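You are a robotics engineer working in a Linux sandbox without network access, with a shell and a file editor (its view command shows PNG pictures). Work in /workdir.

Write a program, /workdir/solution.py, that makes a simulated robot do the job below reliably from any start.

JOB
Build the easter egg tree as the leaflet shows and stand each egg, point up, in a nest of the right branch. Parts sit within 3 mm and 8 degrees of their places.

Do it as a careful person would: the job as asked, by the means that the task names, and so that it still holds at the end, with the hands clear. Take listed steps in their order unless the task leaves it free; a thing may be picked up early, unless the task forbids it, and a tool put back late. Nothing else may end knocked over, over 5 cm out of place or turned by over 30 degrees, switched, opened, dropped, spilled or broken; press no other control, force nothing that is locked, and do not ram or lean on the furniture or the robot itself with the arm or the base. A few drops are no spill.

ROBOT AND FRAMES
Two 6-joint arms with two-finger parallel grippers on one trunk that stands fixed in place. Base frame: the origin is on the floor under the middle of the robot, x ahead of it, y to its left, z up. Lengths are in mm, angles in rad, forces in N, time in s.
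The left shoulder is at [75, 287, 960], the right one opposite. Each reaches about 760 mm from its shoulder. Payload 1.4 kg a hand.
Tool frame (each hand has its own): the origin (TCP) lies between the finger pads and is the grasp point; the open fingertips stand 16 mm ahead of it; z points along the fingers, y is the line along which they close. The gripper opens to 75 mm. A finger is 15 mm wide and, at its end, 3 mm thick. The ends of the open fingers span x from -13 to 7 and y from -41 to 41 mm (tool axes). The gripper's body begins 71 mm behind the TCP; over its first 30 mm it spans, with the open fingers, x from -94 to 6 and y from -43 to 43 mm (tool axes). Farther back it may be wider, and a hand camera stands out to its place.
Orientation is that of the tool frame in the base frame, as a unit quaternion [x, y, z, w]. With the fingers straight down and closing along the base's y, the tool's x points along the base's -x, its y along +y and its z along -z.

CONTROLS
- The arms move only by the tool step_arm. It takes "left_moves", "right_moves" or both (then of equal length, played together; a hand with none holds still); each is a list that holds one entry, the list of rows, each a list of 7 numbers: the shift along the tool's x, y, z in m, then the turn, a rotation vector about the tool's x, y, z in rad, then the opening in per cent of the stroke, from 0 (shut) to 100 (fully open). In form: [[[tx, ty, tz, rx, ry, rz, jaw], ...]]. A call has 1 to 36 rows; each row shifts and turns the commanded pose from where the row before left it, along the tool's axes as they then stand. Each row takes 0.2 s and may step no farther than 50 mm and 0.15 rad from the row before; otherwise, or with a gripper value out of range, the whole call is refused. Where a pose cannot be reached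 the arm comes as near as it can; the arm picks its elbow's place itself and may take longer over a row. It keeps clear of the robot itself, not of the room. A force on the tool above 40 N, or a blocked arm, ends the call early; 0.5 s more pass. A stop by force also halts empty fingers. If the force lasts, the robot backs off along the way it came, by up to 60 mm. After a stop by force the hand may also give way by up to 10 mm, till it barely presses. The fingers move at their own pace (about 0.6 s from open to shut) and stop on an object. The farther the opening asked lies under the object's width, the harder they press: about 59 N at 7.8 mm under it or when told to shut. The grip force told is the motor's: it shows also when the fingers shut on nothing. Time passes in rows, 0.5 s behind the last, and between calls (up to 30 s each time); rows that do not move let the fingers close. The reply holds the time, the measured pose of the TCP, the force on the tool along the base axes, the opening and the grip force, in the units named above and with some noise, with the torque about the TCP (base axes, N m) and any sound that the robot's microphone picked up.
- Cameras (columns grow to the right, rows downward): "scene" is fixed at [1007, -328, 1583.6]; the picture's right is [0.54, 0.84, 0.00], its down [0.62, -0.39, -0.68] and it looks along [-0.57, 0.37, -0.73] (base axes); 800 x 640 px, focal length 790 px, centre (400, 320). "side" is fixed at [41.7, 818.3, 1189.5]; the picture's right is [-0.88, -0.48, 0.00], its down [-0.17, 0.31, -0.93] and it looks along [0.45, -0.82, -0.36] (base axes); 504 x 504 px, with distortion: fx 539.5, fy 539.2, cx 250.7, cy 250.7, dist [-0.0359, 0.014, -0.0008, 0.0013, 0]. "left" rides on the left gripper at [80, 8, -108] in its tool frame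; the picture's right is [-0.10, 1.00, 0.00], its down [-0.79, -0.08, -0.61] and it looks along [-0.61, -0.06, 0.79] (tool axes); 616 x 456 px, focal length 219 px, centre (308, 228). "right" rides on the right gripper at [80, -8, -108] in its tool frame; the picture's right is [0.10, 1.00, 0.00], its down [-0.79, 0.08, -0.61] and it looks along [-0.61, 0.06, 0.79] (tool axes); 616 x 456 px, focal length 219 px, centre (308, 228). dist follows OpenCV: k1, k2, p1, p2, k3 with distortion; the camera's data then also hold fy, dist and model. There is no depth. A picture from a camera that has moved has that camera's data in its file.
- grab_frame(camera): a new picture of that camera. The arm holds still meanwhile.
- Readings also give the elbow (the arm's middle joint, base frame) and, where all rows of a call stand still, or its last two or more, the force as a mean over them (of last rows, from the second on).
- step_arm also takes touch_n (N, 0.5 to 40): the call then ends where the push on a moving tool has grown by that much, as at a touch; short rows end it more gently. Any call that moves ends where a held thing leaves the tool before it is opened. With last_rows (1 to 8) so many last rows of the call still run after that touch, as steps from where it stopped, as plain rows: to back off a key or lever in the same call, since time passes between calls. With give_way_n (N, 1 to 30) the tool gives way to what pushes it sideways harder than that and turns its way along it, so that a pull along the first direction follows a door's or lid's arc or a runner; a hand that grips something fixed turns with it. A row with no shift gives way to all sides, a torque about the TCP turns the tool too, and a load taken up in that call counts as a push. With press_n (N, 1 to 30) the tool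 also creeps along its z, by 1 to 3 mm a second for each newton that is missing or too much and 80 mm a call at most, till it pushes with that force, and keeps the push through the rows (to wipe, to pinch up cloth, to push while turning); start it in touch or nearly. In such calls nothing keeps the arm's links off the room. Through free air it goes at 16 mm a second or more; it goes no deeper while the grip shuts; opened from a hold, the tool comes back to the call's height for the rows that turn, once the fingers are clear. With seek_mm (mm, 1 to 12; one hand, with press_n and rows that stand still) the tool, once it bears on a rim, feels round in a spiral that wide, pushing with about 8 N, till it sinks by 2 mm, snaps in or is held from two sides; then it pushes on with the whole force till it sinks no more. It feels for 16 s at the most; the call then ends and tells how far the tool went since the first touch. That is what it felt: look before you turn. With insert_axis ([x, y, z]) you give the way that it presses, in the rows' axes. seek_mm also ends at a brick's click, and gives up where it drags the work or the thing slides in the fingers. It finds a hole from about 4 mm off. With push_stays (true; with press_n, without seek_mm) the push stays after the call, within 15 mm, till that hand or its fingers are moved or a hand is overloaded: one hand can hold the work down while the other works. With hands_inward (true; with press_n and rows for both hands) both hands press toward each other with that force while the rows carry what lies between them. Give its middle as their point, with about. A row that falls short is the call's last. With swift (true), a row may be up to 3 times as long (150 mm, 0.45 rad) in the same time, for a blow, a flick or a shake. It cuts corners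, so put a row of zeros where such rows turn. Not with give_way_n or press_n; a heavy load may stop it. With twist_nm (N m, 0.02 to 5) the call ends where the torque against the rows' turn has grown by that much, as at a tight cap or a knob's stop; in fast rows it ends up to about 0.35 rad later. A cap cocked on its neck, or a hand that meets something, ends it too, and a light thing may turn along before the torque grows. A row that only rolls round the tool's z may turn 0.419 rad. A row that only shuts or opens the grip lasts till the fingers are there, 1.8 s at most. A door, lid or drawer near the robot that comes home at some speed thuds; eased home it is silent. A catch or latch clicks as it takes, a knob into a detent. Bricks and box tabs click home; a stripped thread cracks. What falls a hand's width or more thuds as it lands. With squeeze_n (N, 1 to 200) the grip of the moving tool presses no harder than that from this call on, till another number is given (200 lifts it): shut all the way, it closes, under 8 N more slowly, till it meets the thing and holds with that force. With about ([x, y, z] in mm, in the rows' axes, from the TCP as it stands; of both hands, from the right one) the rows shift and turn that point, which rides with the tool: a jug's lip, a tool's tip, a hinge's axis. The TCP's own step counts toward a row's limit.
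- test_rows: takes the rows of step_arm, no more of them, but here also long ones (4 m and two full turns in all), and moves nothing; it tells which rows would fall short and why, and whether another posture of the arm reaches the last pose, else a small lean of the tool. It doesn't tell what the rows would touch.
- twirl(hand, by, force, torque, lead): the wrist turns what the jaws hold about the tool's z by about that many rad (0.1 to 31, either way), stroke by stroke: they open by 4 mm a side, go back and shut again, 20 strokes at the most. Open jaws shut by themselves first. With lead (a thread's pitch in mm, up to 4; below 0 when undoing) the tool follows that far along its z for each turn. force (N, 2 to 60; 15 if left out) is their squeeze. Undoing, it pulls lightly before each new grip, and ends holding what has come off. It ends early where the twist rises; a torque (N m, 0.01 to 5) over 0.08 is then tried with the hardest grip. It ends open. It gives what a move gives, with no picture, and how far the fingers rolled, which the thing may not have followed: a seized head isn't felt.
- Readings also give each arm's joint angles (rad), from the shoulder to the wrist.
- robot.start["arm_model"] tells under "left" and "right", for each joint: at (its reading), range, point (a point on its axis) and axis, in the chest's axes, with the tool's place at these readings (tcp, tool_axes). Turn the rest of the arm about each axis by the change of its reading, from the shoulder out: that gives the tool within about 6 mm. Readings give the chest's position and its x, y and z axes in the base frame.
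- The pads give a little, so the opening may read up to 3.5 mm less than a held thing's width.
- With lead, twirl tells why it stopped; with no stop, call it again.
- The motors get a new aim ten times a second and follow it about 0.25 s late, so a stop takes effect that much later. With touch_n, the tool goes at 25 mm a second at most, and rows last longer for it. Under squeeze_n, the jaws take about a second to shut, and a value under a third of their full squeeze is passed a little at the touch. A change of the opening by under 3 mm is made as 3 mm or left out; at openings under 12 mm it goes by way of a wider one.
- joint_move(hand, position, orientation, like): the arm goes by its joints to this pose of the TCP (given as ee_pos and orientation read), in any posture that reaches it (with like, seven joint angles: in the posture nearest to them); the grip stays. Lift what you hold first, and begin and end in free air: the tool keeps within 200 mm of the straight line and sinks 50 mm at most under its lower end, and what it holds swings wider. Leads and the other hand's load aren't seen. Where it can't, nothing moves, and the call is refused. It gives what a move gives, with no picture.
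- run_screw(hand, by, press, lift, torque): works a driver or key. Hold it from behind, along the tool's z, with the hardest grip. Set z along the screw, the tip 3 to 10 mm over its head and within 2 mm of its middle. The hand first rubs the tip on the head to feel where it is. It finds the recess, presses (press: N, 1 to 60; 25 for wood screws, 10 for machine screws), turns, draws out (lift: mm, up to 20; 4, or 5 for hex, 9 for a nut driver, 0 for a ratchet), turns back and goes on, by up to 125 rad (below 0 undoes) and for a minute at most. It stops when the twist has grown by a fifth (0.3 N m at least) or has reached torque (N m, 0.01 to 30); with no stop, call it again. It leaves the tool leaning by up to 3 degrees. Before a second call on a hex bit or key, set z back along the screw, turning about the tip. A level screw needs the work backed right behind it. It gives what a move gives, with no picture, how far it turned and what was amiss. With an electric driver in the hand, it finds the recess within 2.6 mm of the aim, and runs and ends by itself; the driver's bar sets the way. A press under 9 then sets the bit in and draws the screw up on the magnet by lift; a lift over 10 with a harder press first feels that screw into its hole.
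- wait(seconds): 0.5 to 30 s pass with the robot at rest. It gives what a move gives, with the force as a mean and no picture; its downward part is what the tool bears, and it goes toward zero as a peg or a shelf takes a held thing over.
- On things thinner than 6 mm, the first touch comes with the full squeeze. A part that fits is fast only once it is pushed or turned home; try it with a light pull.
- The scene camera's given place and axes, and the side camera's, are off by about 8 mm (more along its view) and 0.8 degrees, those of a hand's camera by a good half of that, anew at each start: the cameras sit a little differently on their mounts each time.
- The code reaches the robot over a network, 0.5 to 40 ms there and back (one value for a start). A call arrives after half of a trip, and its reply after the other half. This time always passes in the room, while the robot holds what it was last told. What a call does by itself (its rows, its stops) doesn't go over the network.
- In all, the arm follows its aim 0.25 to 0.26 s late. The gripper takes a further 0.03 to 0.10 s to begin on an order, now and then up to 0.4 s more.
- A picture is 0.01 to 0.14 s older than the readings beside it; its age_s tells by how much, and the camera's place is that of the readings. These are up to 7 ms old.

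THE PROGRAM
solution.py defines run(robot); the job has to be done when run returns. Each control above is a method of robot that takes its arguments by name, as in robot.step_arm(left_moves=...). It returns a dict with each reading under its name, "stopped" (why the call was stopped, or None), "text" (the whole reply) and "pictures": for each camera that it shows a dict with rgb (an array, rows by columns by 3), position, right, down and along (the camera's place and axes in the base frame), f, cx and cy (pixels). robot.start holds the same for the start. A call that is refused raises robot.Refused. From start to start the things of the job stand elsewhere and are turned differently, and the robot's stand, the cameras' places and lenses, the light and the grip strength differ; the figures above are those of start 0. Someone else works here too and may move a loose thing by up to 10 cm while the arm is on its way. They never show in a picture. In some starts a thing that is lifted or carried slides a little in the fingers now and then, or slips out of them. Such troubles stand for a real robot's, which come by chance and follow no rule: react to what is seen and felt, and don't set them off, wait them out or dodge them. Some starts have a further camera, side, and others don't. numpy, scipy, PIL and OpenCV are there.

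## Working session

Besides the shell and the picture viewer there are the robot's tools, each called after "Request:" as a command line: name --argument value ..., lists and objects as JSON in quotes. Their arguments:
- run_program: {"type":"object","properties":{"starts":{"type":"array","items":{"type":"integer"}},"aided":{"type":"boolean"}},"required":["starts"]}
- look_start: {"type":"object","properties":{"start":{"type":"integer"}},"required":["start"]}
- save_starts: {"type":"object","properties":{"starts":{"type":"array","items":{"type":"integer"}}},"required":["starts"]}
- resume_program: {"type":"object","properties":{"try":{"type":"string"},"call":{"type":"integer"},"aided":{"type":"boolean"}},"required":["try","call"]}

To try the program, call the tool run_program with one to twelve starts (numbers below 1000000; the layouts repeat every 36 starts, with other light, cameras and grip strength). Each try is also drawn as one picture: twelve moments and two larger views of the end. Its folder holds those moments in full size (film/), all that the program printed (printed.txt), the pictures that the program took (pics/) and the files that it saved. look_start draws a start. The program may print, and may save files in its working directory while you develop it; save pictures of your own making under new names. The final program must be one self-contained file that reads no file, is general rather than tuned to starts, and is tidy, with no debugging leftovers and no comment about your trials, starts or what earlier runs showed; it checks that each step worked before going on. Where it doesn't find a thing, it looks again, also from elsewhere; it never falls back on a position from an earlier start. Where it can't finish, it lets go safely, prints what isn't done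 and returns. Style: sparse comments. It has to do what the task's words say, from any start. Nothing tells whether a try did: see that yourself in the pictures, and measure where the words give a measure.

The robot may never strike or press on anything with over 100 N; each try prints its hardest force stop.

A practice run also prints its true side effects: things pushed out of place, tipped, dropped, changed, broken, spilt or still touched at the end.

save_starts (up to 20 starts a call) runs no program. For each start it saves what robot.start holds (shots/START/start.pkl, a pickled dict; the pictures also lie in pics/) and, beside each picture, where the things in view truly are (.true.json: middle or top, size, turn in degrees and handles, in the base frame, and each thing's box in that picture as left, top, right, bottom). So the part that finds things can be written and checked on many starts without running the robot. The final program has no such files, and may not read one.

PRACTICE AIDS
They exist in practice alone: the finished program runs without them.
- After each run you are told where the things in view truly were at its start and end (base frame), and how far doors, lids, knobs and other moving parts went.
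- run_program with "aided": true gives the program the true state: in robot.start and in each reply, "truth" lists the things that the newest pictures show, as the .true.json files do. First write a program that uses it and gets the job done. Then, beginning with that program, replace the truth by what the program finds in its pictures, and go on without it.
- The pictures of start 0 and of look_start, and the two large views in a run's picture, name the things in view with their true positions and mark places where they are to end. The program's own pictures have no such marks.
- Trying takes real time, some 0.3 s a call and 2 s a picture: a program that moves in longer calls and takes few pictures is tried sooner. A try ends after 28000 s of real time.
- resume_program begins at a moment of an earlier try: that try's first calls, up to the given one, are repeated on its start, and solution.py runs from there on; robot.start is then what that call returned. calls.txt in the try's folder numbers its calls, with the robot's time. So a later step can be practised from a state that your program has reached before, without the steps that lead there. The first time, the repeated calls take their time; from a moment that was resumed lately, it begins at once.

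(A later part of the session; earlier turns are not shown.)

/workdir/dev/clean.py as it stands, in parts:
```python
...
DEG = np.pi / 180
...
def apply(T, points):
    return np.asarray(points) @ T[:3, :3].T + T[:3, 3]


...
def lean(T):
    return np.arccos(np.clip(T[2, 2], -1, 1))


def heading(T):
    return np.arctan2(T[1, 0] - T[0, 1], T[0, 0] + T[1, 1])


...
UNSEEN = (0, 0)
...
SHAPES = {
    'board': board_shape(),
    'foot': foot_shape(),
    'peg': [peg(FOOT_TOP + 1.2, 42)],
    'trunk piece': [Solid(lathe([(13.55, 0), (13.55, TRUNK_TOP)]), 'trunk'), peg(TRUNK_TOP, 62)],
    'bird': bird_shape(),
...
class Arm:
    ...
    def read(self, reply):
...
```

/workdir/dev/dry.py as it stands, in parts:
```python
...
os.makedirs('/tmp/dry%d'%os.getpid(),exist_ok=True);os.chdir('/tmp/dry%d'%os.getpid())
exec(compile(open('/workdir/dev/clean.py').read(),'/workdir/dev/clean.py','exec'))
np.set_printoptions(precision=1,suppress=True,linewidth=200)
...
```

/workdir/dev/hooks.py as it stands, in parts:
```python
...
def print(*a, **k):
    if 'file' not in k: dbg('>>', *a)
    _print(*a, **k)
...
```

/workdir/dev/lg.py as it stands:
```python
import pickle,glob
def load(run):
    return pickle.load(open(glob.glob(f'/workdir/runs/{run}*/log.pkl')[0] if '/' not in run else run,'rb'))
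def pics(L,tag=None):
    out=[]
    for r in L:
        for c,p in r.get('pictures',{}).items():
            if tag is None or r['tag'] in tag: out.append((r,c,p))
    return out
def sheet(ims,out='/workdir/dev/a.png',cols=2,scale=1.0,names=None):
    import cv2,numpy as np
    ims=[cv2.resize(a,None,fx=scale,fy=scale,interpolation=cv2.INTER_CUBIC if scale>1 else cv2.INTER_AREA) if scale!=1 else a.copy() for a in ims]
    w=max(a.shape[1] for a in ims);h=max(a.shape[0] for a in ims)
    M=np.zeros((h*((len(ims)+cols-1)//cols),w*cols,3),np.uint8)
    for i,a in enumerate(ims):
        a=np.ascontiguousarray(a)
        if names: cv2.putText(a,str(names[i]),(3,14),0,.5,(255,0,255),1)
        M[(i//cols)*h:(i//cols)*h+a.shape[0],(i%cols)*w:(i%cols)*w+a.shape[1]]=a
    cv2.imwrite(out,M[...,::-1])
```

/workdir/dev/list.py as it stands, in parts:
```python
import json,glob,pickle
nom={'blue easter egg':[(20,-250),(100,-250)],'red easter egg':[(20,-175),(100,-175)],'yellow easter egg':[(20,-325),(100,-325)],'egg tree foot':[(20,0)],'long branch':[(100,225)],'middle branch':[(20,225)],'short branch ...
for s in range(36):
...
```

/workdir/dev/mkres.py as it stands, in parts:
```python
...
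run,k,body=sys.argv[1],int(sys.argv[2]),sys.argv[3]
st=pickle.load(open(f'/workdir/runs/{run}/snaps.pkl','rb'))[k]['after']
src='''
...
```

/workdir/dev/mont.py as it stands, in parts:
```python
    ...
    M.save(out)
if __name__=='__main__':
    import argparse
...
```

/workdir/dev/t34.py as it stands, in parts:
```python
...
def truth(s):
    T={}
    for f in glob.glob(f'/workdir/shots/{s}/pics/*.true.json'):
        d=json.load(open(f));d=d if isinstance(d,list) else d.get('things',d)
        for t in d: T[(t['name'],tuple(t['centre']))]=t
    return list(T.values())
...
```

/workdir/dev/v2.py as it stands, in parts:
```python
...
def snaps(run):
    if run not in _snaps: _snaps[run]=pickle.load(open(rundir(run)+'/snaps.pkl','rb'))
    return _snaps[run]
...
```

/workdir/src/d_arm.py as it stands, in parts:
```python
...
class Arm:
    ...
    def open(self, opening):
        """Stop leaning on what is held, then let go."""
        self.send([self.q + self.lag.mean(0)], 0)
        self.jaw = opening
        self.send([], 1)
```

View /workdir/dev/a.png

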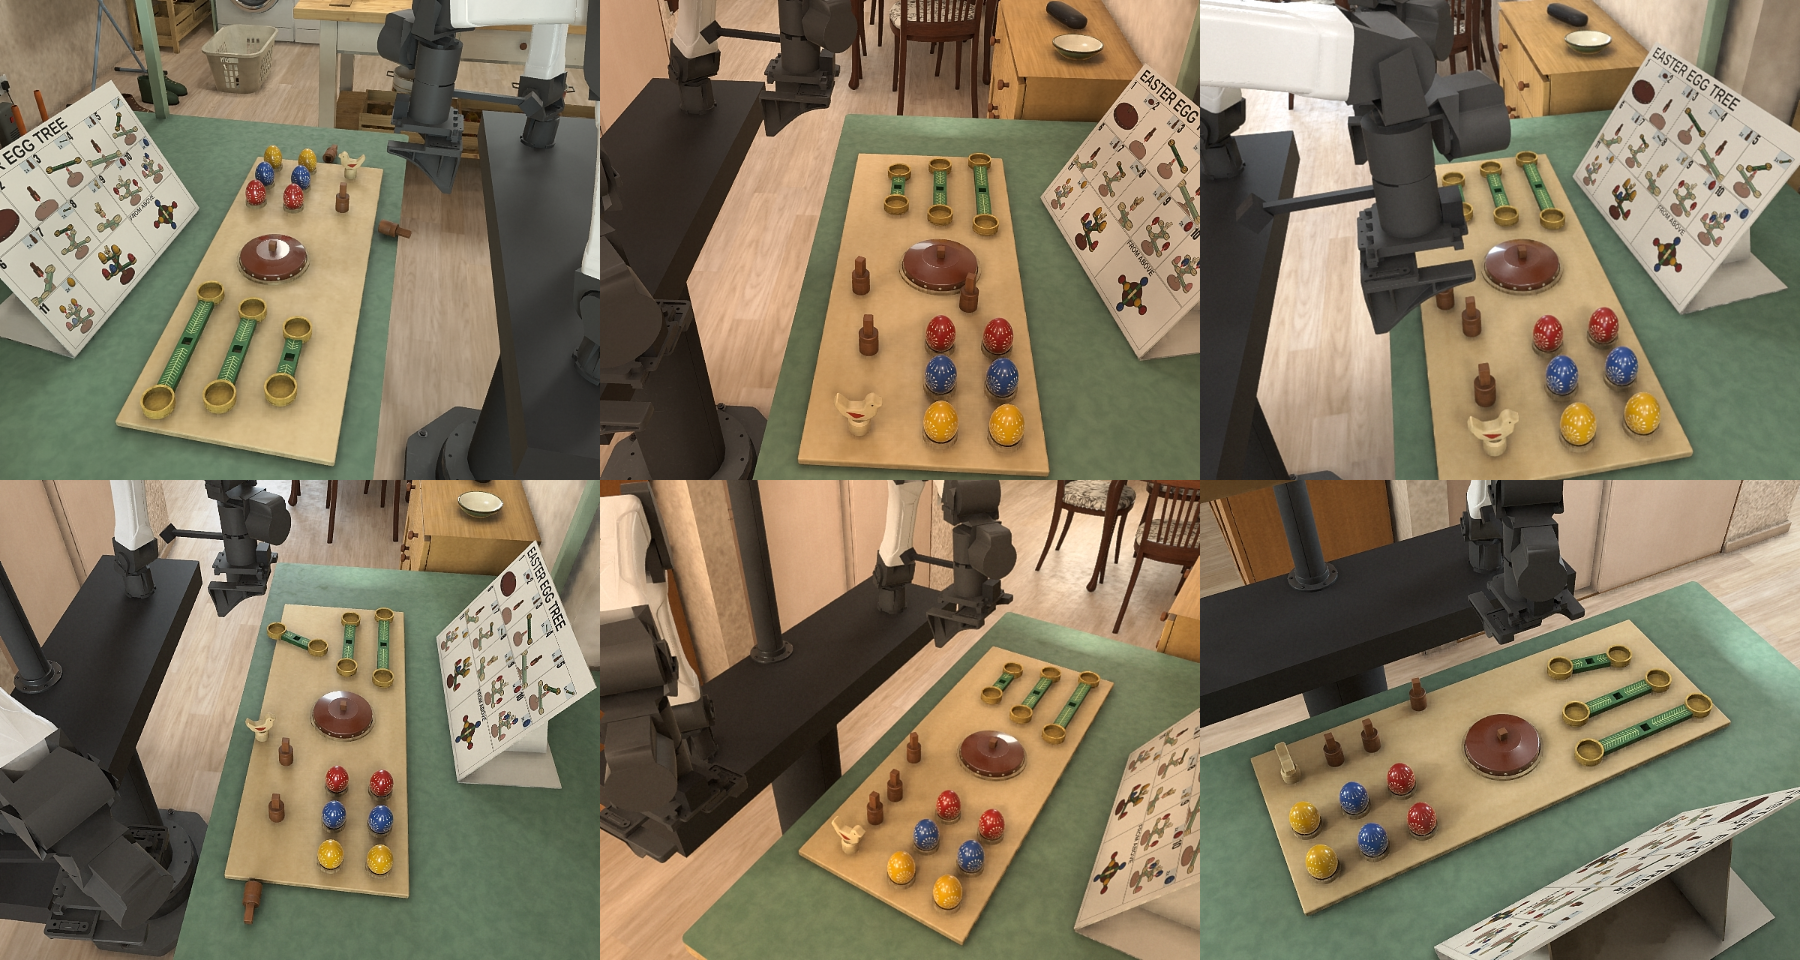

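```bash
cd /workdir/runs && python3 -c "
import pickle
t=pickle.load(open('011_start37/truth.pkl','rb'));print(len(t));print(t[20][:2])"; sed -n 1,140p 011_start37/log.txt | cut -c1-220
```

```text
120
[{'name': 'trunk piece', 'centre': [490.0, 11.0, 833.0], 'size': [27.0, 27.0, 62.0], 'yaw': 92.0, 'tilt': 0, 'foot_top_z': [801.0, 864.0]}, {'name': 'long branch', 'centre': [570.0, 235.0, 760.0], 'size': [266.0, 46.0, 17.0], 'yaw': -90.0, 'tilt': 0, 'foot_top_z': [752.0, 769.0]}]
[4 4s]   spin trunk piece by -0.0 hd 1.0
[4 4s]   spin trunk piece by -2.0 hd 2.1
[4 4s]   spin trunk piece by -1.2 hd 17.9
[4 4s] search 16.9s missing ['bird'] be [  18.4 -249.9   -0. ] lean 0.0 hd -10.6; re [  18.5 -175.    -0. ] lean 0.0 hd -5.7; mb [ 19.5 225.   -0. ] lean 0.1 hd 90.0; lb [ 99.9 225.3  -0. ] lean 0.1 hd 90.2; ye [  99.3 -
[5 27s] watch 0.3s left True eye-target [-42.6 161.8 121.7]
[6 27s] look#0 l 2.3mm 0.6deg m0.74  0.2s
[6 27s] search 0.1s missing ['bird'] 
[7 32s] watch 0.3s right True eye-target [ -41.2 -162.9  119.2]
[8 32s] look#1 r 2.6mm 1.4deg m0.58 bo:61/59 0.2s
[8 32s] search 0.0s missing ['bird'] 
[8 32s] board [471.9   9.5 752. ] lean 0.0 hd 0.1 hands [array([ 1.5,  1.6, -0.6]), array([ 0.9, -0.6, -3. ])]
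[9 35s] watch 0.3s right True eye-target [-155.9   27.2  121.2]
[10 35s] look#3 r 2.9mm 0.8deg m0.73  0.2s
[10 35s] search 0.0s missing ['bird'] 
[11 39s] watch 0.3s left True eye-target [-158.7   53.6  118. ]
[12 39s] look#4 l 5.9mm 2.3deg m0.67  0.2s
[12 39s] search 0.1s missing ['bird'] 
[13 42s] watch 0.3s left True eye-target [-159.7  -32.6  122.6]
[14 42s] look#5 l 1.8mm 0.5deg m0.81  0.2s
[14 42s] search 0.1s missing ['bird'] 
[15 44s] watch 0.3s right True eye-target [-139.   -42.9  161.1]
[16 44s] look#6 r 2.4mm 0.6deg m0.73  0.2s
[16 44s] search 0.0s missing ['bird'] 
[17 48s] watch 0.3s left True eye-target [-179.3    6.   164.3]
[18 48s] look#7 l 0.9mm 0.2deg m0.69  0.2s
[18 48s] search 0.1s missing ['bird'] 
[19 51s] watch 0.3s right True eye-target [-159.2   28.7  118.3]
[20 51s] look#8 r 1.7mm 0.2deg m0.68  0.2s
[20 51s] search 0.0s missing ['bird'] 
[21 54s] watch 0.3s left True eye-target [-160.4  -33.4  120.5]
[22 54s] look#9 l 1.6mm 0.1deg m0.78  0.2s
[22 54s] search 0.1s missing ['bird'] 
[23 57s] watch 0.2s right True eye-target [ -41.4 -166.   120.8]
[24 57s] look#10 r 1.6mm 0.1deg m0.65 bo:54/48 0.2s
[24 57s] search 0.3s missing [] bi [ -80.8 -321.8   -0. ] lean 0.0 hd 1.7
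[24 57s] plan 0.5s trunk piece [373.5 -49.6 751.9] lean 0.1 hd 2.0 cost 1.4 right to peg [491.3   9.4 777.9] tilt -20 rough 0
[25 62s] travel 0.2s right err [-0.9  0.  -2.3]
[26 62s] look#11 r 1.1mm 0.2deg m0.69  0.2s
[26 62s] search 0.0s missing [] 
[26 62s]   spin trunk piece by -2.2 hd -0.1
[27 64s]   line r err [ 0.6 -0.5  0.9] F [0.3 0.7 2.5]
[28 64s] look#12 r 0.3mm 0.1deg m0.68 bo:83/57 0.3s
[28 64s] search 0.0s missing [] 
[29 66s]   grip r (40,) 27.0 33.8
[30 66s] look#13 r 0.1mm 0.1deg m0.68 held [ 0.7  0.5 -0.2] [ 0.5 -0.5  0.6]  0.2s
[31 68s]   line r err [-0.7 -1.  -2.2] F [-0.6  0.  -3.7]
[32 71s] travel 0.2s right err [-2.4  0.7  0.1]
[33 74s] watch 0.4s left True eye-target [-212.1  129.8   71.8]
[35 74s] look#14 r 2.2mm 0.6deg m0.63 l 1.2mm 0.3deg m0.70 held [ 0.1  0.3 -0.4] [-0.3  0.4  0.1] tp:187/75 0.5s
[35 74s]   spin trunk piece by 0.0 hd 0.3
[36 76s]   line r err [-3.2  0.8 -3.3] F [ 5.8  5.6 -0.7]
[38 76s] look#15 r 2.2mm 0.5deg m0.63 l 0.2mm 0.1deg m0.69 held [ 0.1 -0.   0. ] [-0.1 -0.  -0. ] tp:183/75 0.5s
[39 79s]   hit r err [0.5 0.3 3. ]
[39 79s]   miss 0.19 h 6.5 [-0.11, -0.19]
[41 79s] look#16 r 0.5mm 0.2deg m0.64 l 0.2mm 0.0deg m0.70 held [ 0.  -0.2  0.1] [-0.1 -0.2 -0.1] tp:182/77 0.5s
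[41 79s]   miss 0.78 h 6.8 [-0.78, 0.38]
[42 81s]   hit r err [1.4 0.3 3.3]
[42 81s]   miss 0.74 h 6.8 [0.73, -0.13]
[44 81s] look#17 r 0.3mm 0.1deg m0.62 l 0.2mm 0.0deg m0.69 held [ 0.1 -0.1  0.1] [-0.  -0.1 -0. ] tp:182/78 0.5s
[44 81s]   miss 0.86 h 7.2 [0.86, -0.16]
[45 84s]   hit r err [ 0.3 -0.9  0.3]
[45 84s]   miss 1.07 h 3.8 [0.09, -1.07]
[46 86s]   hit r err [ 0.  -0.3 -1.4]
[46 86s]   miss 0.31 h 2.1 [0.31, -0.01]
[48 86s] look#18 r 0.4mm 0.1deg m0.61 l 0.2mm 0.0deg m0.69 held [ 0.1  0.  -0.1] [-0.  -0.1 -0. ] tp:182/73 0.5s
[48 86s]   miss 0.66 h 1.6 [0.66, -0.22]
[49 88s]   dip r moved [-0.7 -0.6 -3.9] F [-8.1 -4.7  1.5]
[49 88s]   miss 0.80 h -2.3 [0.8, -0.07]
[50 89s]   line r err [ 0.9  1.4 -1.4] F [ 6.9  4.  -0.5]
[50 89s]   miss 3.30 h -8.4 [3.18, 3.29]
[50 89s]   miss 3.30 h -8.4 [3.18, 3.29]
[52 89s] look#19 r 0.8mm 0.1deg m0.55 l 0.2mm 0.0deg m0.68 held [ 0.3  0.1 -0.3] [-0.8  0.6 -0.1] tp:178/84 0.5s
[52 89s]   miss 4.47 h -9.2 [4.48, 4.33]
[53 90s]   line r err [ 1.9  2.7 -1.6] F [ 8.5  5.7 -1.4]
[55 90s] look#20 r 0.2mm 0.1deg m0.57 l 0.2mm 0.0deg m0.68 held [0.2 0.  0.1] [-0.1 -0.  -0.1] tp:149/83 0.5s
[57 93s]   open r (37.0,) 36.9
[58 95s]   line r err [-1.1 -1.5 -3.5] F [-0.3 -0.6 -2.8]
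[60 95s] look#21 r 0.6mm 0.1deg m0.59 l 0.2mm 0.0deg m0.66  0.5s
[60 95s] search 0.0s missing [] 
[60 95s] PUT trunk piece on peg [ 1.5  2.5 -0.2] lean 2.1 hd -0.2 holds True | tree leans []
[60 95s] plan 0.0s long branch [572.6 233.9 752.1] lean 0.1 hd 90.5 cost 1.0 left to trunk piece [492.9   8.7 811.8] tilt -20 rough 0
[61 102s] travel 0.5s left err [-0.3 -1.5  4.8]
[62 102s] look#22 l 6.9mm 0.8deg m0.57 re:17/53 tp:16/56 0.2s
[62 102s] search 0.0s missing [] 
[63 104s]   line l err [-0.5 -1.4 -1.8] F [ 1.  -0.7  1.8]
[64 104s] look#23 l 0.4mm 0.2deg m0.76  0.3s
[64 104s] search 0.0s missing [] 
[65 106s]   hit l err [0.4 1.7 0.8]
[66 106s] look#24 l 0.6mm 0.1deg m0.78  0.2s
[66 106s] search 0.0s missing [] 
[67 109s]   grip l (40,) 24.3 36.9
[68 109s] look#25 l 0.2mm 0.0deg m0.77 held [0.2 0.1 0. ] [-0.2  0.   0. ]  0.2s
[69 111s]   line l err [-2.4  0.2 -7.1] F [-0.1 -0.4 -4.1]
[71 121s] travel 1.6s left err [-1.2  0.7 -3.9]
[72 129s] watch 0.8s right True eye-target [-217.7 -123.7   66.9]
[74 129s] look#26 l 1.5mm 0.3deg m0.79 r 2.1mm 0.3deg m0.56 held [-0.3  0.   0.1] [0.4 0.4 0. ] lb:452/88 ha:181/57 0.5s
[75 131s]   line l err [-0.8  3.2 -6.4] F [ 8.2 -5.4  0.2]
[77 131s] look#27 l 1.0mm 0.3deg m0.78 r 0.1mm 0.0deg m0.56 held [0.  0.  0.1] [0.3 0.3 0. ] lb:459/86 ha:178/58 0.5s
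[78 133s]   hit l err [ 0.5  1.9 -1.4]
[78 133s]   miss 1.69 h 2.1 [0.63, 1.69]
[79 135s]   hit l err [ 0.7  1.  -0.4]
[79 135s]   miss 0.98 h 3.1 [0.81, 0.98]
[80 137s]   hit l err [ 0.   0.6 -0.2]
[80 137s]   miss 0.61 h 3.3 [0.09, 0.61]
[82 137s] look#28 l 0.4mm 0.1deg m0.77 r 0.2mm 0.1deg m0.53 held [ 0.   0.  -0.9] [-0.2  0.2  0.1] lb:448/58 ha:181/59 0.6s
[82 137s]   wide long branch share 0.84 [ 0.2  0.4 -1.5] [ 3.2  1.2 -0.2]
[82 137s]   miss 0.76 h 1.1 [-0.76, -0.02]
[83 140s]   hit l err [-0.9  0.4 -0. ]
[83 140s]   miss 0.97 h 3.5 [-0.97, 0.37]
[84 142s]   hit l err [0.3 0.1 0.5]
[84 142s]   miss 0.20 h 4.0 [0.15, 0.2]
[86 142s] look#29 l 0.6mm 0.1deg m0.77 r 0.3mm 0.1deg m0.45 held [0.  0.  0.1] [ 0.1 -0.  -0. ] lb:441/81 0.5s
[86 142s]   miss 0.78 h 4.3 [-0.78, -0.6]
[87 144s]   hit l err [-0.3  0.5  0.5]
[87 144s]   miss 0.56 h 4.0 [-0.44, 0.57]
[89 144s] look#30 l 0.2mm 0.1deg m0.78 r 0.2mm 0.0deg m0.49 held [-0.1  0.   0.1] [ 0.1  0.1 -0. ] lb:444/81 ha:184/60 0.5s
[89 144s]   miss 1.19 h 4.0 [-1.19, -0.1]
[90 147s]   hit l err [-0.5  0.1 -0.1]
[90 147s]   miss 0.55 h 3.4 [-0.55, 0.07]
[92 147s] look#31 l 0.2mm 0.0deg m0.79 r 0.2mm 0.0deg m0.49 held [-0.   0.   0.1] [0.1 0.1 0. ] lb:442/80 0.5s
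[92 147s]   miss 1.12 h 3.5 [-1.12, -0.08]
[93 149s]   hit l err [-0.5 -0.  -0.2]
[93 149s]   miss 0.45 h 3.3 [-0.46, -0.08]
[95 149s] look#32 l 0.1mm 0.0deg m0.79 r 0.1mm 0.0deg m0.48 held [-0.  0. -0.] [ 0.1  0.  -0. ] lb:441/81 0.5s
[95 149s]   miss 0.52 h 3.3 [-0.52, -0.0]
[96 151s]   dip l moved [-0.4  0.2 -2.3] F [0.2 0.7 5. ]
[96 151s]   miss 0.56 h 1.0 [-0.56, -0.14]
[97 153s]   line l err [-0.4 -0.3  8.7] F [ 8.8 -6.4  4.1]
[97 153s]   miss 0.53 h 1.8 [-0.53, -0.19]
[98 154s]   line l err [-0.6 -0.5  7.8] F [-3.5  2.5  6.3]
[98 154s]   miss 0.64 h 0.9 [-0.64, -0.5]
[99 155s]   line l err [-1.1 -0.1 -4.6] F [-9.8  5.9 -2.3]
[101 155s] look#33 l 0.8mm 0.1deg m0.77 r 0.2mm 0.0deg m0.52 held [-0.   0.2  0.2] [ 1.1  0.2 -0. ] lb:443/79 0.9s
[101 155s]   spin trunk piece by 0.1 hd -0.7
[102 158s]   hit l err [ 0.7 -0.3 -0.4]
[102 158s]   miss 0.71 h 3.1 [0.71, -0.4]
[103 160s]   hit l err [ 0.8  0.5 -0.2]
[103 160s]   miss 0.85 h 3.3 [0.85, 0.5]
[104 162s]   hit l err [-0.1 -0.6 -0.3]
[104 162s]   miss 0.69 h 3.2 [-0.1, -0.69]
```

```bash
cd /workdir && cat dev/v2.py | head -60; cat > dev/u1.py <<'E'
# estimates against truth: held part relative to top of stack
import sys,pickle
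exec(open('/workdir/dev/clean.py').read())
np.set_printoptions(precision=1,suppress=True,linewidth=200)
def kind_of(n): return n.replace(' easter','').replace('pale work ','').replace('egg tree ','').replace('wooden ','')
def worlds(st):
    B=st['bodies']
    def T(i): return B[i][1] if B[i][3] is None else T(B[i][3])@B[i][1]
    return [T(i) for i in range(len(B))]
def bbc(kind,T):
    P=np.concatenate([s.points for s in SHAPES[kind] if s.span!=UNSEEN]);return apply(T,(P.min(0)+P.max(0))/2)
def true_of(tr,kind,c):
    o=[o for o in tr if kind_of(o['name'])==kind]
    return min(o,key=lambda o:np.linalg.norm(o['centre']-c)) if o else None
def load(run): return pickle.load(open(f'/workdir/runs/{run}/snaps.pkl','rb')),pickle.load(open(f'/workdir/runs/{run}/truth.pkl','rb'))
if __name__=='__main__':
    SN,TR=load(sys.argv[1]);a,b=map(int,sys.argv[2:4])
    for k in range(a,min(b,len(SN))):
        st=SN[k]['after'];W=worlds(st);B=st['bodies'];tr=(TR.get(st['pic']) or [])+(TR.get(st['pic']-1) or [] if len(SN[k]['arms'])==2 else [])
        h=next((x['held'] for x in st['arms'] if x['held'] is not None),None)
        if h is None or not st['tree']: continue
        top=[i for i in st['tree'] if B[i][0] in ('foot','trunk piece')][-1]
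        ch,ct=bbc(B[h][0],W[h]),bbc(B[top][0],W[top]);th,tt=true_of(tr,B[h][0],ch),true_of(tr,B[top][0],ct)
        if not th or not tt: continue
        print(k,B[h][0][:6],'est rel',ch-ct,'true rel',np.array(th['centre'])-tt['centre'],'| base err',ct-tt['centre'],'| yaw est %.1f %.1f true %.0f %.0f'%(heading(W[h])/DEG,heading(W[top])/DEG,th['yaw'],tt['yaw']),'lean %.1f %.1f true %s %s'%(lean(W[h])/DEG,lean(W[top])/DEG,th['tilt'],tt['tilt']))
E
python3 dev/u1.py 011_start37 14 62
```

```text
import pickle,json,sys,time,glob,os
for _f in ('a_geom','b_shapes','c_vision','d_arm','e_plan','f_job'): exec(compile(open(f'/workdir/src/{_f}.py').read(),_f,'exec'))
sys.path.insert(0,'/workdir/dev')
from lg import sheet
np.set_printoptions(precision=2,suppress=True,linewidth=200)
def rundir(r): return glob.glob(f'/workdir/runs/{r}')[0]
def picture(run,call,cam):
    f=sorted((x for x in glob.glob(f'{rundir(run)}/pics/*.png') if '/000_' not in x),key=lambda x:int(os.path.basename(x).split('_')[0]))[call-1][:-4];assert cam in f[-6:],f;p=json.load(open(f+'.json'));p['rgb']=cv2.imread(f+'.png')[...,::-1].copy();return p
class Replay:
    class Refused(Exception): pass
    def __init__(s,run,call): s.run,s.call=run,call
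    def grab_frame(s,camera):
        s.call+=1;return {'pictures':{camera:picture(s.run,s.call,camera)}}
_snaps={}
def snaps(run):
    if run not in _snaps: _snaps[run]=pickle.load(open(rundir(run)+'/snaps.pkl','rb'))
    return _snaps[run]
def restore(run,k,which='after'):
    sn=snaps(run)[k];st=sn[which];job=Job.__new__(Job);B=[]
    for kind,local,cov,par in st['bodies']:
        b=Body(local) if kind=='eye' else Thing(kind,local,np.ones(6));b.local,b.cov=local.copy(),cov.copy();B.append(b)
    for b,x in zip(B,st['bodies']): b.parent=B[x[3]] if x[3] is not None else None
    job.board,job.parts,job.tree,job.rings=B[0],B[1:-4],[B[i] for i in st['tree']],list(st['rings']);job.arms=[];job.furnish();job.views=[];job.leads=[];job.sites={B[i]:Site(B[x[0]],x[1],x[2],x[3],[]) for i,x in st.get("sites",{}).items()}
    for b,c in zip(B,st.get('checked',[])): b.checked=c
    for k_,v in st.get('job',{}).items(): setattr(job,k_,v)
    job.robot=Replay(run,sn['before']['pic'] if 'before' in sn else st['pic']-2)
    for i,d in enumerate(st['arms']):
        a=Arm.__new__(Arm);vars(a).update({k:(v.copy() if hasattr(v,'copy') else v) for k,v in d.items()});a.hand,a.eye=B[-4+i],B[-2+i];a.held=B[d['held']] if d['held'] is not None else None;a.hand.solids=hand_shape(a.opening);a.robot=job.robot;job.arms.append(a)
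    return job,[a for n in sn['arms'] for a in job.arms if a.name==n]
def overlay(view,things,centre=None,half=60,size=500,draw=True,gamma=1):
    H,W=view.raw.shape[:2]
    if centre is None: s=size/W*1.0;o=np.zeros(2);wh=(size,int(H*s))
    else: s=size/2/half;o=view.project(np.array(centre,float))-half;wh=(size,size)
    a=cv2.warpAffine(view.raw,np.array([[s,0,-o[0]*s],[0,s,-o[1]*s]]),wh,flags=cv2.INTER_CUBIC if s>1 else cv2.INTER_AREA)
    if gamma!=1: a=np.uint8(255*(a/255.)**gamma)
    if draw:
        m=view.outline(things,things)
        for p in (m.u-o)*s: cv2.circle(a,tuple(map(int,np.round(p*8))),10 if s>2 else 5,(255,0,255) if s<=2 else (0,255,255),-1,cv2.LINE_AA,3)
    return a
def views_of(job,arms):
    out=[]
    for a in arms:
        p=job.robot.grab_frame(a.name)['pictures'][a.name];v=View(p,a.eye);v.raw=p['rgb'];out.append(v)
    return out
14 trunk  est rel [-2.2  0.  75.9] true rel [-4. -1. 72.] | base err [ 0.9 -0.3 -4.4] | yaw est 0.2 0.1 true 92 -90 lean 1.1 0.1 true 1 0
15 trunk  est rel [-0.6  2.  65.4] true rel [-2.  1. 62.] | base err [ 1.  -0.5 -4.4] | yaw est 0.3 0.1 true 92 -90 lean 0.3 0.1 true 1 0
16 trunk  est rel [ 1.3  1.5 63. ] true rel [ 0.  1. 60.] | base err [ 1.1 -0.7 -4.4] | yaw est 0.1 0.1 true 92 -90 lean 0.5 0.1 true 0 0
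17 trunk  est rel [ 3.2  0.8 63.4] true rel [ 1.  0. 60.] | base err [ 1.1 -0.8 -4.4] | yaw est 0.2 0.1 true 92 -90 lean 0.7 0.1 true 0 0
18 trunk  est rel [ 1.8  0.  57.8] true rel [ 0. -1. 54.] | base err [ 1.1 -0.9 -4.4] | yaw est -0.1 0.1 true 92 -90 lean 0.1 0.1 true 1 0
19 trunk  est rel [ 2.9  2.6 47. ] true rel [ 0.  0. 44.] | base err [ 1.  -1.3 -4.4] | yaw est -0.2 0.1 true 92 -90 lean 0.7 0.1 true 1 0
20 trunk  est rel [ 2.8  2.7 39.2] true rel [ 0.  0. 36.] | base err [ 1.1 -1.4 -4.4] | yaw est -0.2 0.1 true 92 -90 lean 0.5 0.1 true 1 0
25 long b est rel [ 78.8 225.8 -48. ] true rel [ 80. 225. -48.] | base err [ 3.  -1.4 -0.2] | yaw est 90.2 -0.4 true -90 92 lean 0.2 0.1 true 0 0
26 long b est rel [ 0.6  1.2 58.8] true rel [ 2.  2. 58.] | base err [ 3.   0.1 -0.1] | yaw est 90.4 -0.5 true -90 92 lean 0.3 0.1 true 0 0
27 long b est rel [-2.3  4.  42.2] true rel [-1.  5. 42.] | base err [ 3.5  0.  -0.1] | yaw est 90.5 -0.4 true -90 92 lean 1.0 0.1 true 0 0
28 long b est rel [-0.2 -0.3 42.3] true rel [ 3.  2. 40.] | base err [ 4.6  0.7 -0. ] | yaw est 90.4 -0.6 true -90 92 lean 0.5 0.1 true 2 0
29 long b est rel [ 0.  -1.2 44. ] true rel [ 4.  1. 43.] | base err [5.4 1.1 0. ] | yaw est 89.8 -0.7 true -90 92 lean 0.1 0.1 true 4 0
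30 long b est rel [-0.4 -0.7 43.7] true rel [ 4.  2. 42.] | base err [6.2 1.6 0.1] | yaw est 89.8 -0.8 true -90 92 lean 0.2 0.1 true 4 0
31 long b est rel [-0.5 -0.6 43.2] true rel [ 4.  3. 42.] | base err [6.8 1.8 0.1] | yaw est 89.8 -0.8 true -90 92 lean 0.2 0.1 true 4 0
32 long b est rel [ 0.1 -0.5 43. ] true rel [ 5.  3. 41.] | base err [6.8 1.8 0.1] | yaw est 89.7 -0.7 true -90 92 lean 0.2 0.1 true 4 0
33 long b est rel [-2.2 -0.2 46.1] true rel [ 4.  4. 44.] | base err [8.1 2.2 0.2] | yaw est 89.7 -0.8 true -90 92 lean 1.3 0.1 true 4 0
34 long b est rel [-0.9 -1.3 41.9] true rel [ 6.  2. 40.] | base err [9.3 2.6 0.3] | yaw est 89.6 -0.7 true -91 92 lean 0.2 0.1 true 4 0
35 long b est rel [-0.4 -1.5 43.9] true rel [ 8.  2. 42.] | base err [10.   3.   0.3] | yaw est 89.7 -0.8 true -90 92 lean 0.2 0.1 true 5 0
36 long b est rel [-0.9 -1.  42.6] true rel [ 8.  3. 41.] | base err [10.6  3.3  0.4] | yaw est 89.6 -0.8 true -90 92 lean 0.2 0.1 true 4 0
37 long b est rel [ 0.5  0.2 42.5] true rel [ 9.  5. 40.] | base err [10.9  3.4  0.4] | yaw est 89.8 -0.8 true -90 92 lean 0.2 0.2 true 4 0
38 long b est rel [-0.1 -1.6 44.2] true rel [10.  3. 41.] | base err [11.6  3.5  0.5] | yaw est 89.6 -0.9 true -90 92 lean 4.3 0.2 true 4 0
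39 long b est rel [-1.5 -0.1 44.1] true rel [ 9.  5. 41.] | base err [12.4  3.9  0.6] | yaw est 91.9 1.0 true -88 91 lean 1.1 0.2 true 8 0
40 long b est rel [-0.4 -0.1 44.4] true rel [10.  5. 41.] | base err [12.8  4.   0.7] | yaw est 91.6 0.5 true -88 91 lean 0.9 0.2 true 9 0
41 long b est rel [-1.1 -0.1 45. ] true rel [11.  6. 42.] | base err [14.1  4.8  0.8] | yaw est 90.9 0.6 true -89 90 lean 2.4 0.2 true 10 2
42 long b est rel [ 1.9 -1.1 45.2] true rel [12.  5. 42.] | base err [13.1  5.   1. ] | yaw est 84.8 -5.0 true -95 90 lean 1.2 0.2 true 12 0
43 long b est rel [ 2.3 -2.4 45.1] true rel [14.  3. 42.] | base err [14.1  4.3  1.1] | yaw est 85.4 -4.5 true -94 90 lean 0.5 0.2 true 11 0
44 long b est rel [ 2.9 -1.8 45.2] true rel [14.  3. 42.] | base err [13.6  4.3  1.2] | yaw est 86.2 -3.9 true -94 90 lean 0.6 0.2 true 11 0
45 long b est rel [ 2.7 -1.8 45.2] true rel [14.  4. 42.] | base err [14.   4.6  1.3] | yaw est 86.5 -3.8 true -93 90 lean 0.8 0.2 true 11 0
46 long b est rel [ 2.6 -1.7 45.4] true rel [14.  5. 42.] | base err [14.2  5.   1.3] | yaw est 86.5 -3.8 true -93 90 lean 0.7 0.2 true 11 1
47 long b est rel [ 2.6 -2.  45.6] true rel [15.  5. 42.] | base err [15.3  5.2  1.4] | yaw est 86.5 -3.8 true -93 90 lean 0.6 0.2 true 10 1
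48 long b est rel [ 2.4 -2.1 45.5] true rel [15.  5. 42.] | base err [15.3  5.1  1.5] | yaw est 86.6 -3.8 true -93 90 lean 0.6 0.3 true 11 0
49 long b est rel [ 2.1 -1.8 45.5] true rel [14.  5. 42.] | base err [15.2  5.   1.6] | yaw est 86.8 -3.7 true -93 90 lean 0.7 0.3 true 11 0
50 long b est rel [ 1.7 -2.  45.6] true rel [14.  4. 42.] | base err [15.5  4.6  1.7] | yaw est 86.7 -3.7 true -93 90 lean 0.3 0.3 true 10 0
51 long b est rel [ 1.6 -1.9 45.2] true rel [14.  5. 42.] | base err [15.5  4.5  1.7] | yaw est 86.7 -3.7 true -93 90 lean 0.9 0.3 true 10 0
52 long b est rel [ 50.7 198.6 -46.4] true rel [ 59. 203. -48.] | base err [15.5  4.6  1.7] | yaw est 86.9 -3.7 true -93 90 lean 5.4 0.3 true 2 0
53 long b est rel [ 55.7 200.7 -45.5] true rel [ 65. 206. -47.] | base err [15.5  4.6  1.7] | yaw est 89.4 -3.7 true -90 90 lean 1.8 0.3 true 5 0
54 long b est rel [ 56.5 200.5 -47.1] true rel [ 66. 206. -48.] | base err [15.5  4.6  1.7] | yaw est 89.5 -3.7 true -90 90 lean 1.8 0.3 true 1 0
55 long b est rel [ 56.6 200.1 -47.7] true rel [ 66. 206. -49.] | base err [15.5  4.6  1.7] | yaw est 89.4 -3.7 true -90 90 lean 0.8 0.3 true 0 0
61 long b est rel [-32.3 204.5 -50.1] true rel [-26. 211. -49.] | base err [15.2  4.9  1.7] | yaw est 75.6 -3.6 true -103 90 lean 0.9 0.3 true 0 0
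```

```bash
cd /workdir && grep -nE "PUT|FORGET|>>|plan|wide" runs/011_start63/log.txt | cut -c1-170 | head -40; python3 dev/u1.py 011_start63 5 60 | cut -c1-170
```

```text
10:[8 31s] FORGET short branch [252.2 375.5 752. ] lean 0.0 hd 33.1
19:[12 40s] plan 0.6s trunk piece [237.1 110.2 752. ] lean 0.0 hd 14.8 cost 1.9 left to peg [395.1 163.  778.1] tilt 20 rough 0
60:[45 80s] PUT trunk piece on peg [-0.   0.2  0.7] lean 1.0 hd 91.3 holds True | tree leans []
61:[45 80s] plan 0.1s long branch [476.6 386.7 752.1] lean 0.1 hd 90.1 cost 0.5 left to trunk piece [396.  163.2 811.9] tilt -10 rough 0
218:[155 217s] >> the long branch does not go on to the peg
228:[165 231s] PUT long branch on board [6.7 8.8 0. ] lean 0.0 hd -0.2 holds False | tree leans [0.2]
229:[165 231s] plan 0.1s long branch [267.4 168.3 752. ] lean 0.0 hd 89.8 cost 1.0 left to trunk piece [404.  168.8 811.5] tilt -10 rough 0
248:[179 247s] FORGET long branch [267.1 168.2 752. ] lean 0.1 hd 89.6
249:[179 247s] >> no hold on the long branch
253:[181 253s] plan 0.1s long branch [267.4 168.6 752. ] lean 0.0 hd 89.8 cost 1.0 left to trunk piece [403.5 168.7 811.5] tilt -10 rough 0
448:[314 412s] >> the long branch does not go on to the peg
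458:[324 431s] PUT long branch on board [ -6.7 -13.4   0. ] lean 0.0 hd 0.3 holds False | tree leans [0.2]
459:[324 431s] plan 0.1s long branch [289.7 155.  752. ] lean 0.0 hd 90.3 cost 1.1 left to trunk piece [402.3 163.2 811.3] tilt -20 rough 0
604:[426 551s] >> the long branch does not go on to the peg
614:[436 568s] PUT long branch on board [1.7 0.4 0. ] lean 0.0 hd -0.1 holds True | tree leans [0.2]
615:[436 568s] plan 0.1s long branch [275.8 163.4 752. ] lean 0.0 hd 90.0 cost 1.0 left to trunk piece [402.  152.9 811.4] tilt -10 rough 0
674:[478 627s] >> the left arm cannot reach
684:[487 641s] PUT long branch on board [-5.  -6.6  0. ] lean 0.0 hd 0.1 holds False | tree leans [0.1]
685:[487 641s] plan 0.0s long branch [282.8 156.7 752. ] lean 0.0 hd 90.1 cost 1.0 left to trunk piece [402.3 153.6 811.3] tilt -20 rough 0
793:[564 729s]   wide long branch share 0.57 [-0.1  0.  -0.1] [ 0.  0. -0.]
798:[567 733s]   wide long branch share 0.59 [-0.1  0.2 -0.2] [ 0.1  0.  -0.1]
805:[571 740s]   wide long branch share 0.58 [-0.1  0.  -0.1] [-0.2  0.  -0.1]
815:[577 748s]   wide long branch share 0.56 [ 0.  0. -0.] [ 0.1 -0.   0. ]
820:[580 752s]   wide long branch share 0.58 [-0. -0. -0.] [-0.2  0.  -0. ]
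827:[584 758s]   wide long branch share 0.59 [-0.  0.  0.] [-0.  0. -0.]
837:[590 766s]   wide long branch share 0.59 [0. 0. 0.] [-0.1  0.  -0. ]
839:[590 766s] >> the long branch does not go on to the peg
849:[599 777s] PUT long branch on board [-0.7 -1.7  0. ] lean 0.0 hd -0.4 holds True | tree leans [0.1]
850:[599 777s] plan 0.1s long branch [277.9 161.  752. ] lean 0.0 hd 89.7 cost 1.0 left to trunk piece [403.5 154.6 811.5] tilt -20 rough 0
992:[699 881s] >> the long branch does not go on to the peg
993:[699 881s] >> Not done: the long branch is not in its place. Not on the tree: long branch, middle branch, short branch, red egg, red egg, blue egg, blue egg, yellow e
1002:[707 890s] PUT long branch on board [ 0.9 -2.4  0. ] lean 0.0 hd -0.3 holds True | tree leans [0.1]
8 trunk  est rel [-157.2  -53.1   14.2] true rel [-159.  -52.   10.] | base err [ 4.8  3.  -4.3] | yaw est 15.6 0.1 true -71 -90 lean 0.1 0.1 true 0 0
9 trunk  est rel [-5.5  0.6 78.6] true rel [-5.  0. 73.] | base err [ 5.6  2.3 -4.4] | yaw est 92.2 0.1 true 3 -90 lean 0.4 0.1 true 1 0
10 trunk  est rel [-3.2  0.  64.7] true rel [-3. -1. 59.] | base err [ 5.6  2.5 -4.4] | yaw est 90.4 0.1 true 1 -90 lean 0.4 0.1 true 1 0
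11 trunk  est rel [ 1.8  0.4 60.2] true rel [ 2. -1. 55.] | base err [ 5.5  2.5 -4.4] | yaw est 90.3 0.1 true 1 -90 lean 0.1 0.1 true 0 0
12 trunk  est rel [ 0.3  0.6 50.1] true rel [ 0.  0. 45.] | base err [ 5.6  2.6 -4.4] | yaw est 90.6 0.1 true 0 -90 lean 0.2 0.1 true 0 0
13 trunk  est rel [ 0.5  0.5 41.6] true rel [ 1.  0. 36.] | base err [ 5.6  2.5 -4.4] | yaw est 90.8 0.1 true 0 -90 lean 0.1 0.1 true 1 0
17 long b est rel [ 80.3 224.  -48.6] true rel [ 81. 225. -48.] | base err [ 6.   3.2 -0.1] | yaw est 89.6 91.6 true -90 0 lean 1.1 0.1 true 0 0
18 long b est rel [ 2.4  4.5 61.9] true rel [ 3.  4. 62.] | base err [ 6.7  2.1 -0.1] | yaw est 90.4 91.8 true -90 0 lean 2.4 0.1 true 1 0
19 long b est rel [ 3.2  1.6 52.5] true rel [ 4.  1. 52.] | base err [ 6.8  2.4 -0.1] | yaw est 90.9 92.0 true -89 0 lean 0.2 0.1 true 2 0
20 long b est rel [ 0.1 -1.3 43.6] true rel [ 2. -1. 43.] | base err [ 7.6  3.2 -0.1] | yaw est 90.4 92.3 true -90 0 lean 0.2 0.0 true 2 0
21 long b est rel [-0.1 -1.  43.3] true rel [ 2.  0. 42.] | base err [ 8.   3.5 -0. ] | yaw est 90.8 92.4 true -89 0 lean 0.3 0.0 true 2 0
22 long b est rel [ 0.8 -1.2 43.3] true rel [ 3.  0. 42.] | base err [ 8.2  3.7 -0.1] | yaw est 91.0 92.6 true -89 0 lean 0.1 0.0 true 2 0
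23 long b est rel [ 0.5 -1.7 52.5] true rel [ 3.  0. 51.] | base err [ 8.9  4.1 -0. ] | yaw est 91.2 92.7 true -89 0 lean 1.1 0.0 true 2 0
24 long b est rel [ 0.6 -1.1 43.6] true rel [ 4.  1. 42.] | base err [ 9.6  4.5 -0.1] | yaw est 82.8 84.1 true -97 0 lean 0.4 0.0 true 2 0
25 long b est rel [-0.1 -0.7 50.8] true rel [ 4.  2. 50.] | base err [10.2  5.1 -0.1] | yaw est 82.5 84.2 true -98 0 lean 0.8 0.0 true 1 0
26 long b est rel [-1.4  0.9 40.8] true rel [ 3.  4. 40.] | base err [10.7  5.3 -0.1] | yaw est 85.5 87.7 true -95 0 lean 0.3 0.0 true 1 0
27 long b est rel [ 0.4  0.2 43. ] true rel [ 5.  4. 41.] | base err [10.8  5.5 -0.1] | yaw est 86.1 88.0 true -94 0 lean 0.4 0.0 true 1 0
28 long b est rel [-0.1  0.4 52.3] true rel [ 5.  4. 51.] | base err [11.1  5.9 -0.2] | yaw est 86.7 87.9 true -93 0 lean 0.3 0.0 true 1 0
29 long b est rel [ 1.2 -2.1 41.1] true rel [ 7.  1. 40.] | base err [11.2  6.5 -0.2] | yaw est 86.2 87.9 true -94 0 lean 0.2 0.0 true 1 0
30 long b est rel [ 1.8 -1.7 41.2] true rel [ 7.  2. 40.] | base err [11.3  6.8 -0.2] | yaw est 86.4 87.8 true -94 0 lean 0.1 0.0 true 1 0
31 long b est rel [-0.5 -0.8 49.6] true rel [ 5.  3. 48.] | base err [11.7  7.  -0.2] | yaw est 86.4 87.6 true -94 0 lean 0.1 0.1 true 1 0
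32 long b est rel [ 1.8  1.5 41.1] true rel [ 8.  6. 40.] | base err [12.   7.2 -0.2] | yaw est 85.8 87.3 true -94 0 lean 0.5 0.1 true 0 0
33 long b est rel [ 2.2  2.4 41.8] true rel [ 8.  7. 40.] | base err [12.1  7.2 -0.2] | yaw est 85.8 87.2 true -94 0 lean 0.3 0.1 true 1 0
34 long b est rel [ 2.   0.2 43.4] true rel [ 8.  5. 41.] | base err [12.2  7.4 -0.2] | yaw est 85.9 87.0 true -94 0 lean 0.2 0.1 true 1 0
35 long b est rel [ 1.7  0.  49.1] true rel [ 8.  4. 48.] | base err [12.4  7.6 -0.2] | yaw est 85.5 86.7 true -95 0 lean 0.2 0.1 true 1 0
36 long b est rel [-1.  -2.2 42.6] true rel [ 6.  2. 41.] | base err [12.8  7.8 -0.3] | yaw est 84.6 86.2 true -96 0 lean 0.2 0.1 true 1 0
37 long b est rel [-1.1 -1.2 42.7] true rel [ 6.  4. 41.] | base err [13.   8.  -0.3] | yaw est 84.6 86.2 true -96 0 lean 0.3 0.1 true 1 0
38 long b est rel [ 0.8 -1.4 43.6] true rel [ 8.  4. 42.] | base err [13.1  8.1 -0.3] | yaw est 84.6 86.0 true -96 0 lean 0.1 0.1 true 1 0
39 long b est rel [ 1.9 -2.1 52.2] true rel [ 8.  3. 50.] | base err [12.4  8.2 -0.3] | yaw est 84.5 85.9 true -96 0 lean 0.4 0.1 true 1 0
40 long b est rel [ 1.5 -2.1 51.1] true rel [ 8.  3. 51.] | base err [12.5  8.3 -0.3] | yaw est 84.4 85.7 true -96 0 lean 0.8 0.1 true 1 0
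41 long b est rel [-129.6   -6.1  -30. ] true rel [-123.    0.  -30.] | base err [13.   8.8 -0.5] | yaw est 89.8 85.5 true -90 0 lean 0.3 0.1 true 1 0
42 long b est rel [-136.5   -0.4  -48.2] true rel [-130.    6.  -49.] | base err [13.   8.8 -0.5] | yaw est 89.8 85.5 true -90 0 lean 1.0 0.1 true 0 0
55 long b est rel [-137.3   -0.2  -48. ] true rel [-131.    6.  -48.] | base err [12.6  8.6 -0.5] | yaw est 89.6 85.5 true -90 0 lean 0.9 0.2 true 0 0
56 long b est rel [ 6.1 -2.3 59.5] true rel [14.  1. 59.] | base err [13.1  7.1 -0.6] | yaw est -96.5 85.1 true 83 0 lean 2.6 0.2 true 3 0
57 long b est rel [-0.2 -2.2 49.8] true rel [ 7.  1. 49.] | base err [13.   6.8 -0.7] | yaw est -96.6 85.1 true 83 0 lean 0.4 0.2 true 0 0
58 long b est rel [ 0.1 -0.3 42.8] true rel [ 8.  3. 42.] | base err [13.   6.2 -0.7] | yaw est -96.6 85.1 true 83 0 lean 0.2 0.2 true 0 0
59 long b est rel [ 1.   0.  43.6] true rel [ 9.  3. 43.] | base err [12.8  6.  -0.7] | yaw est -96.6 85.1 true 83 0 lean 0.1 0.2 true 0 0
```

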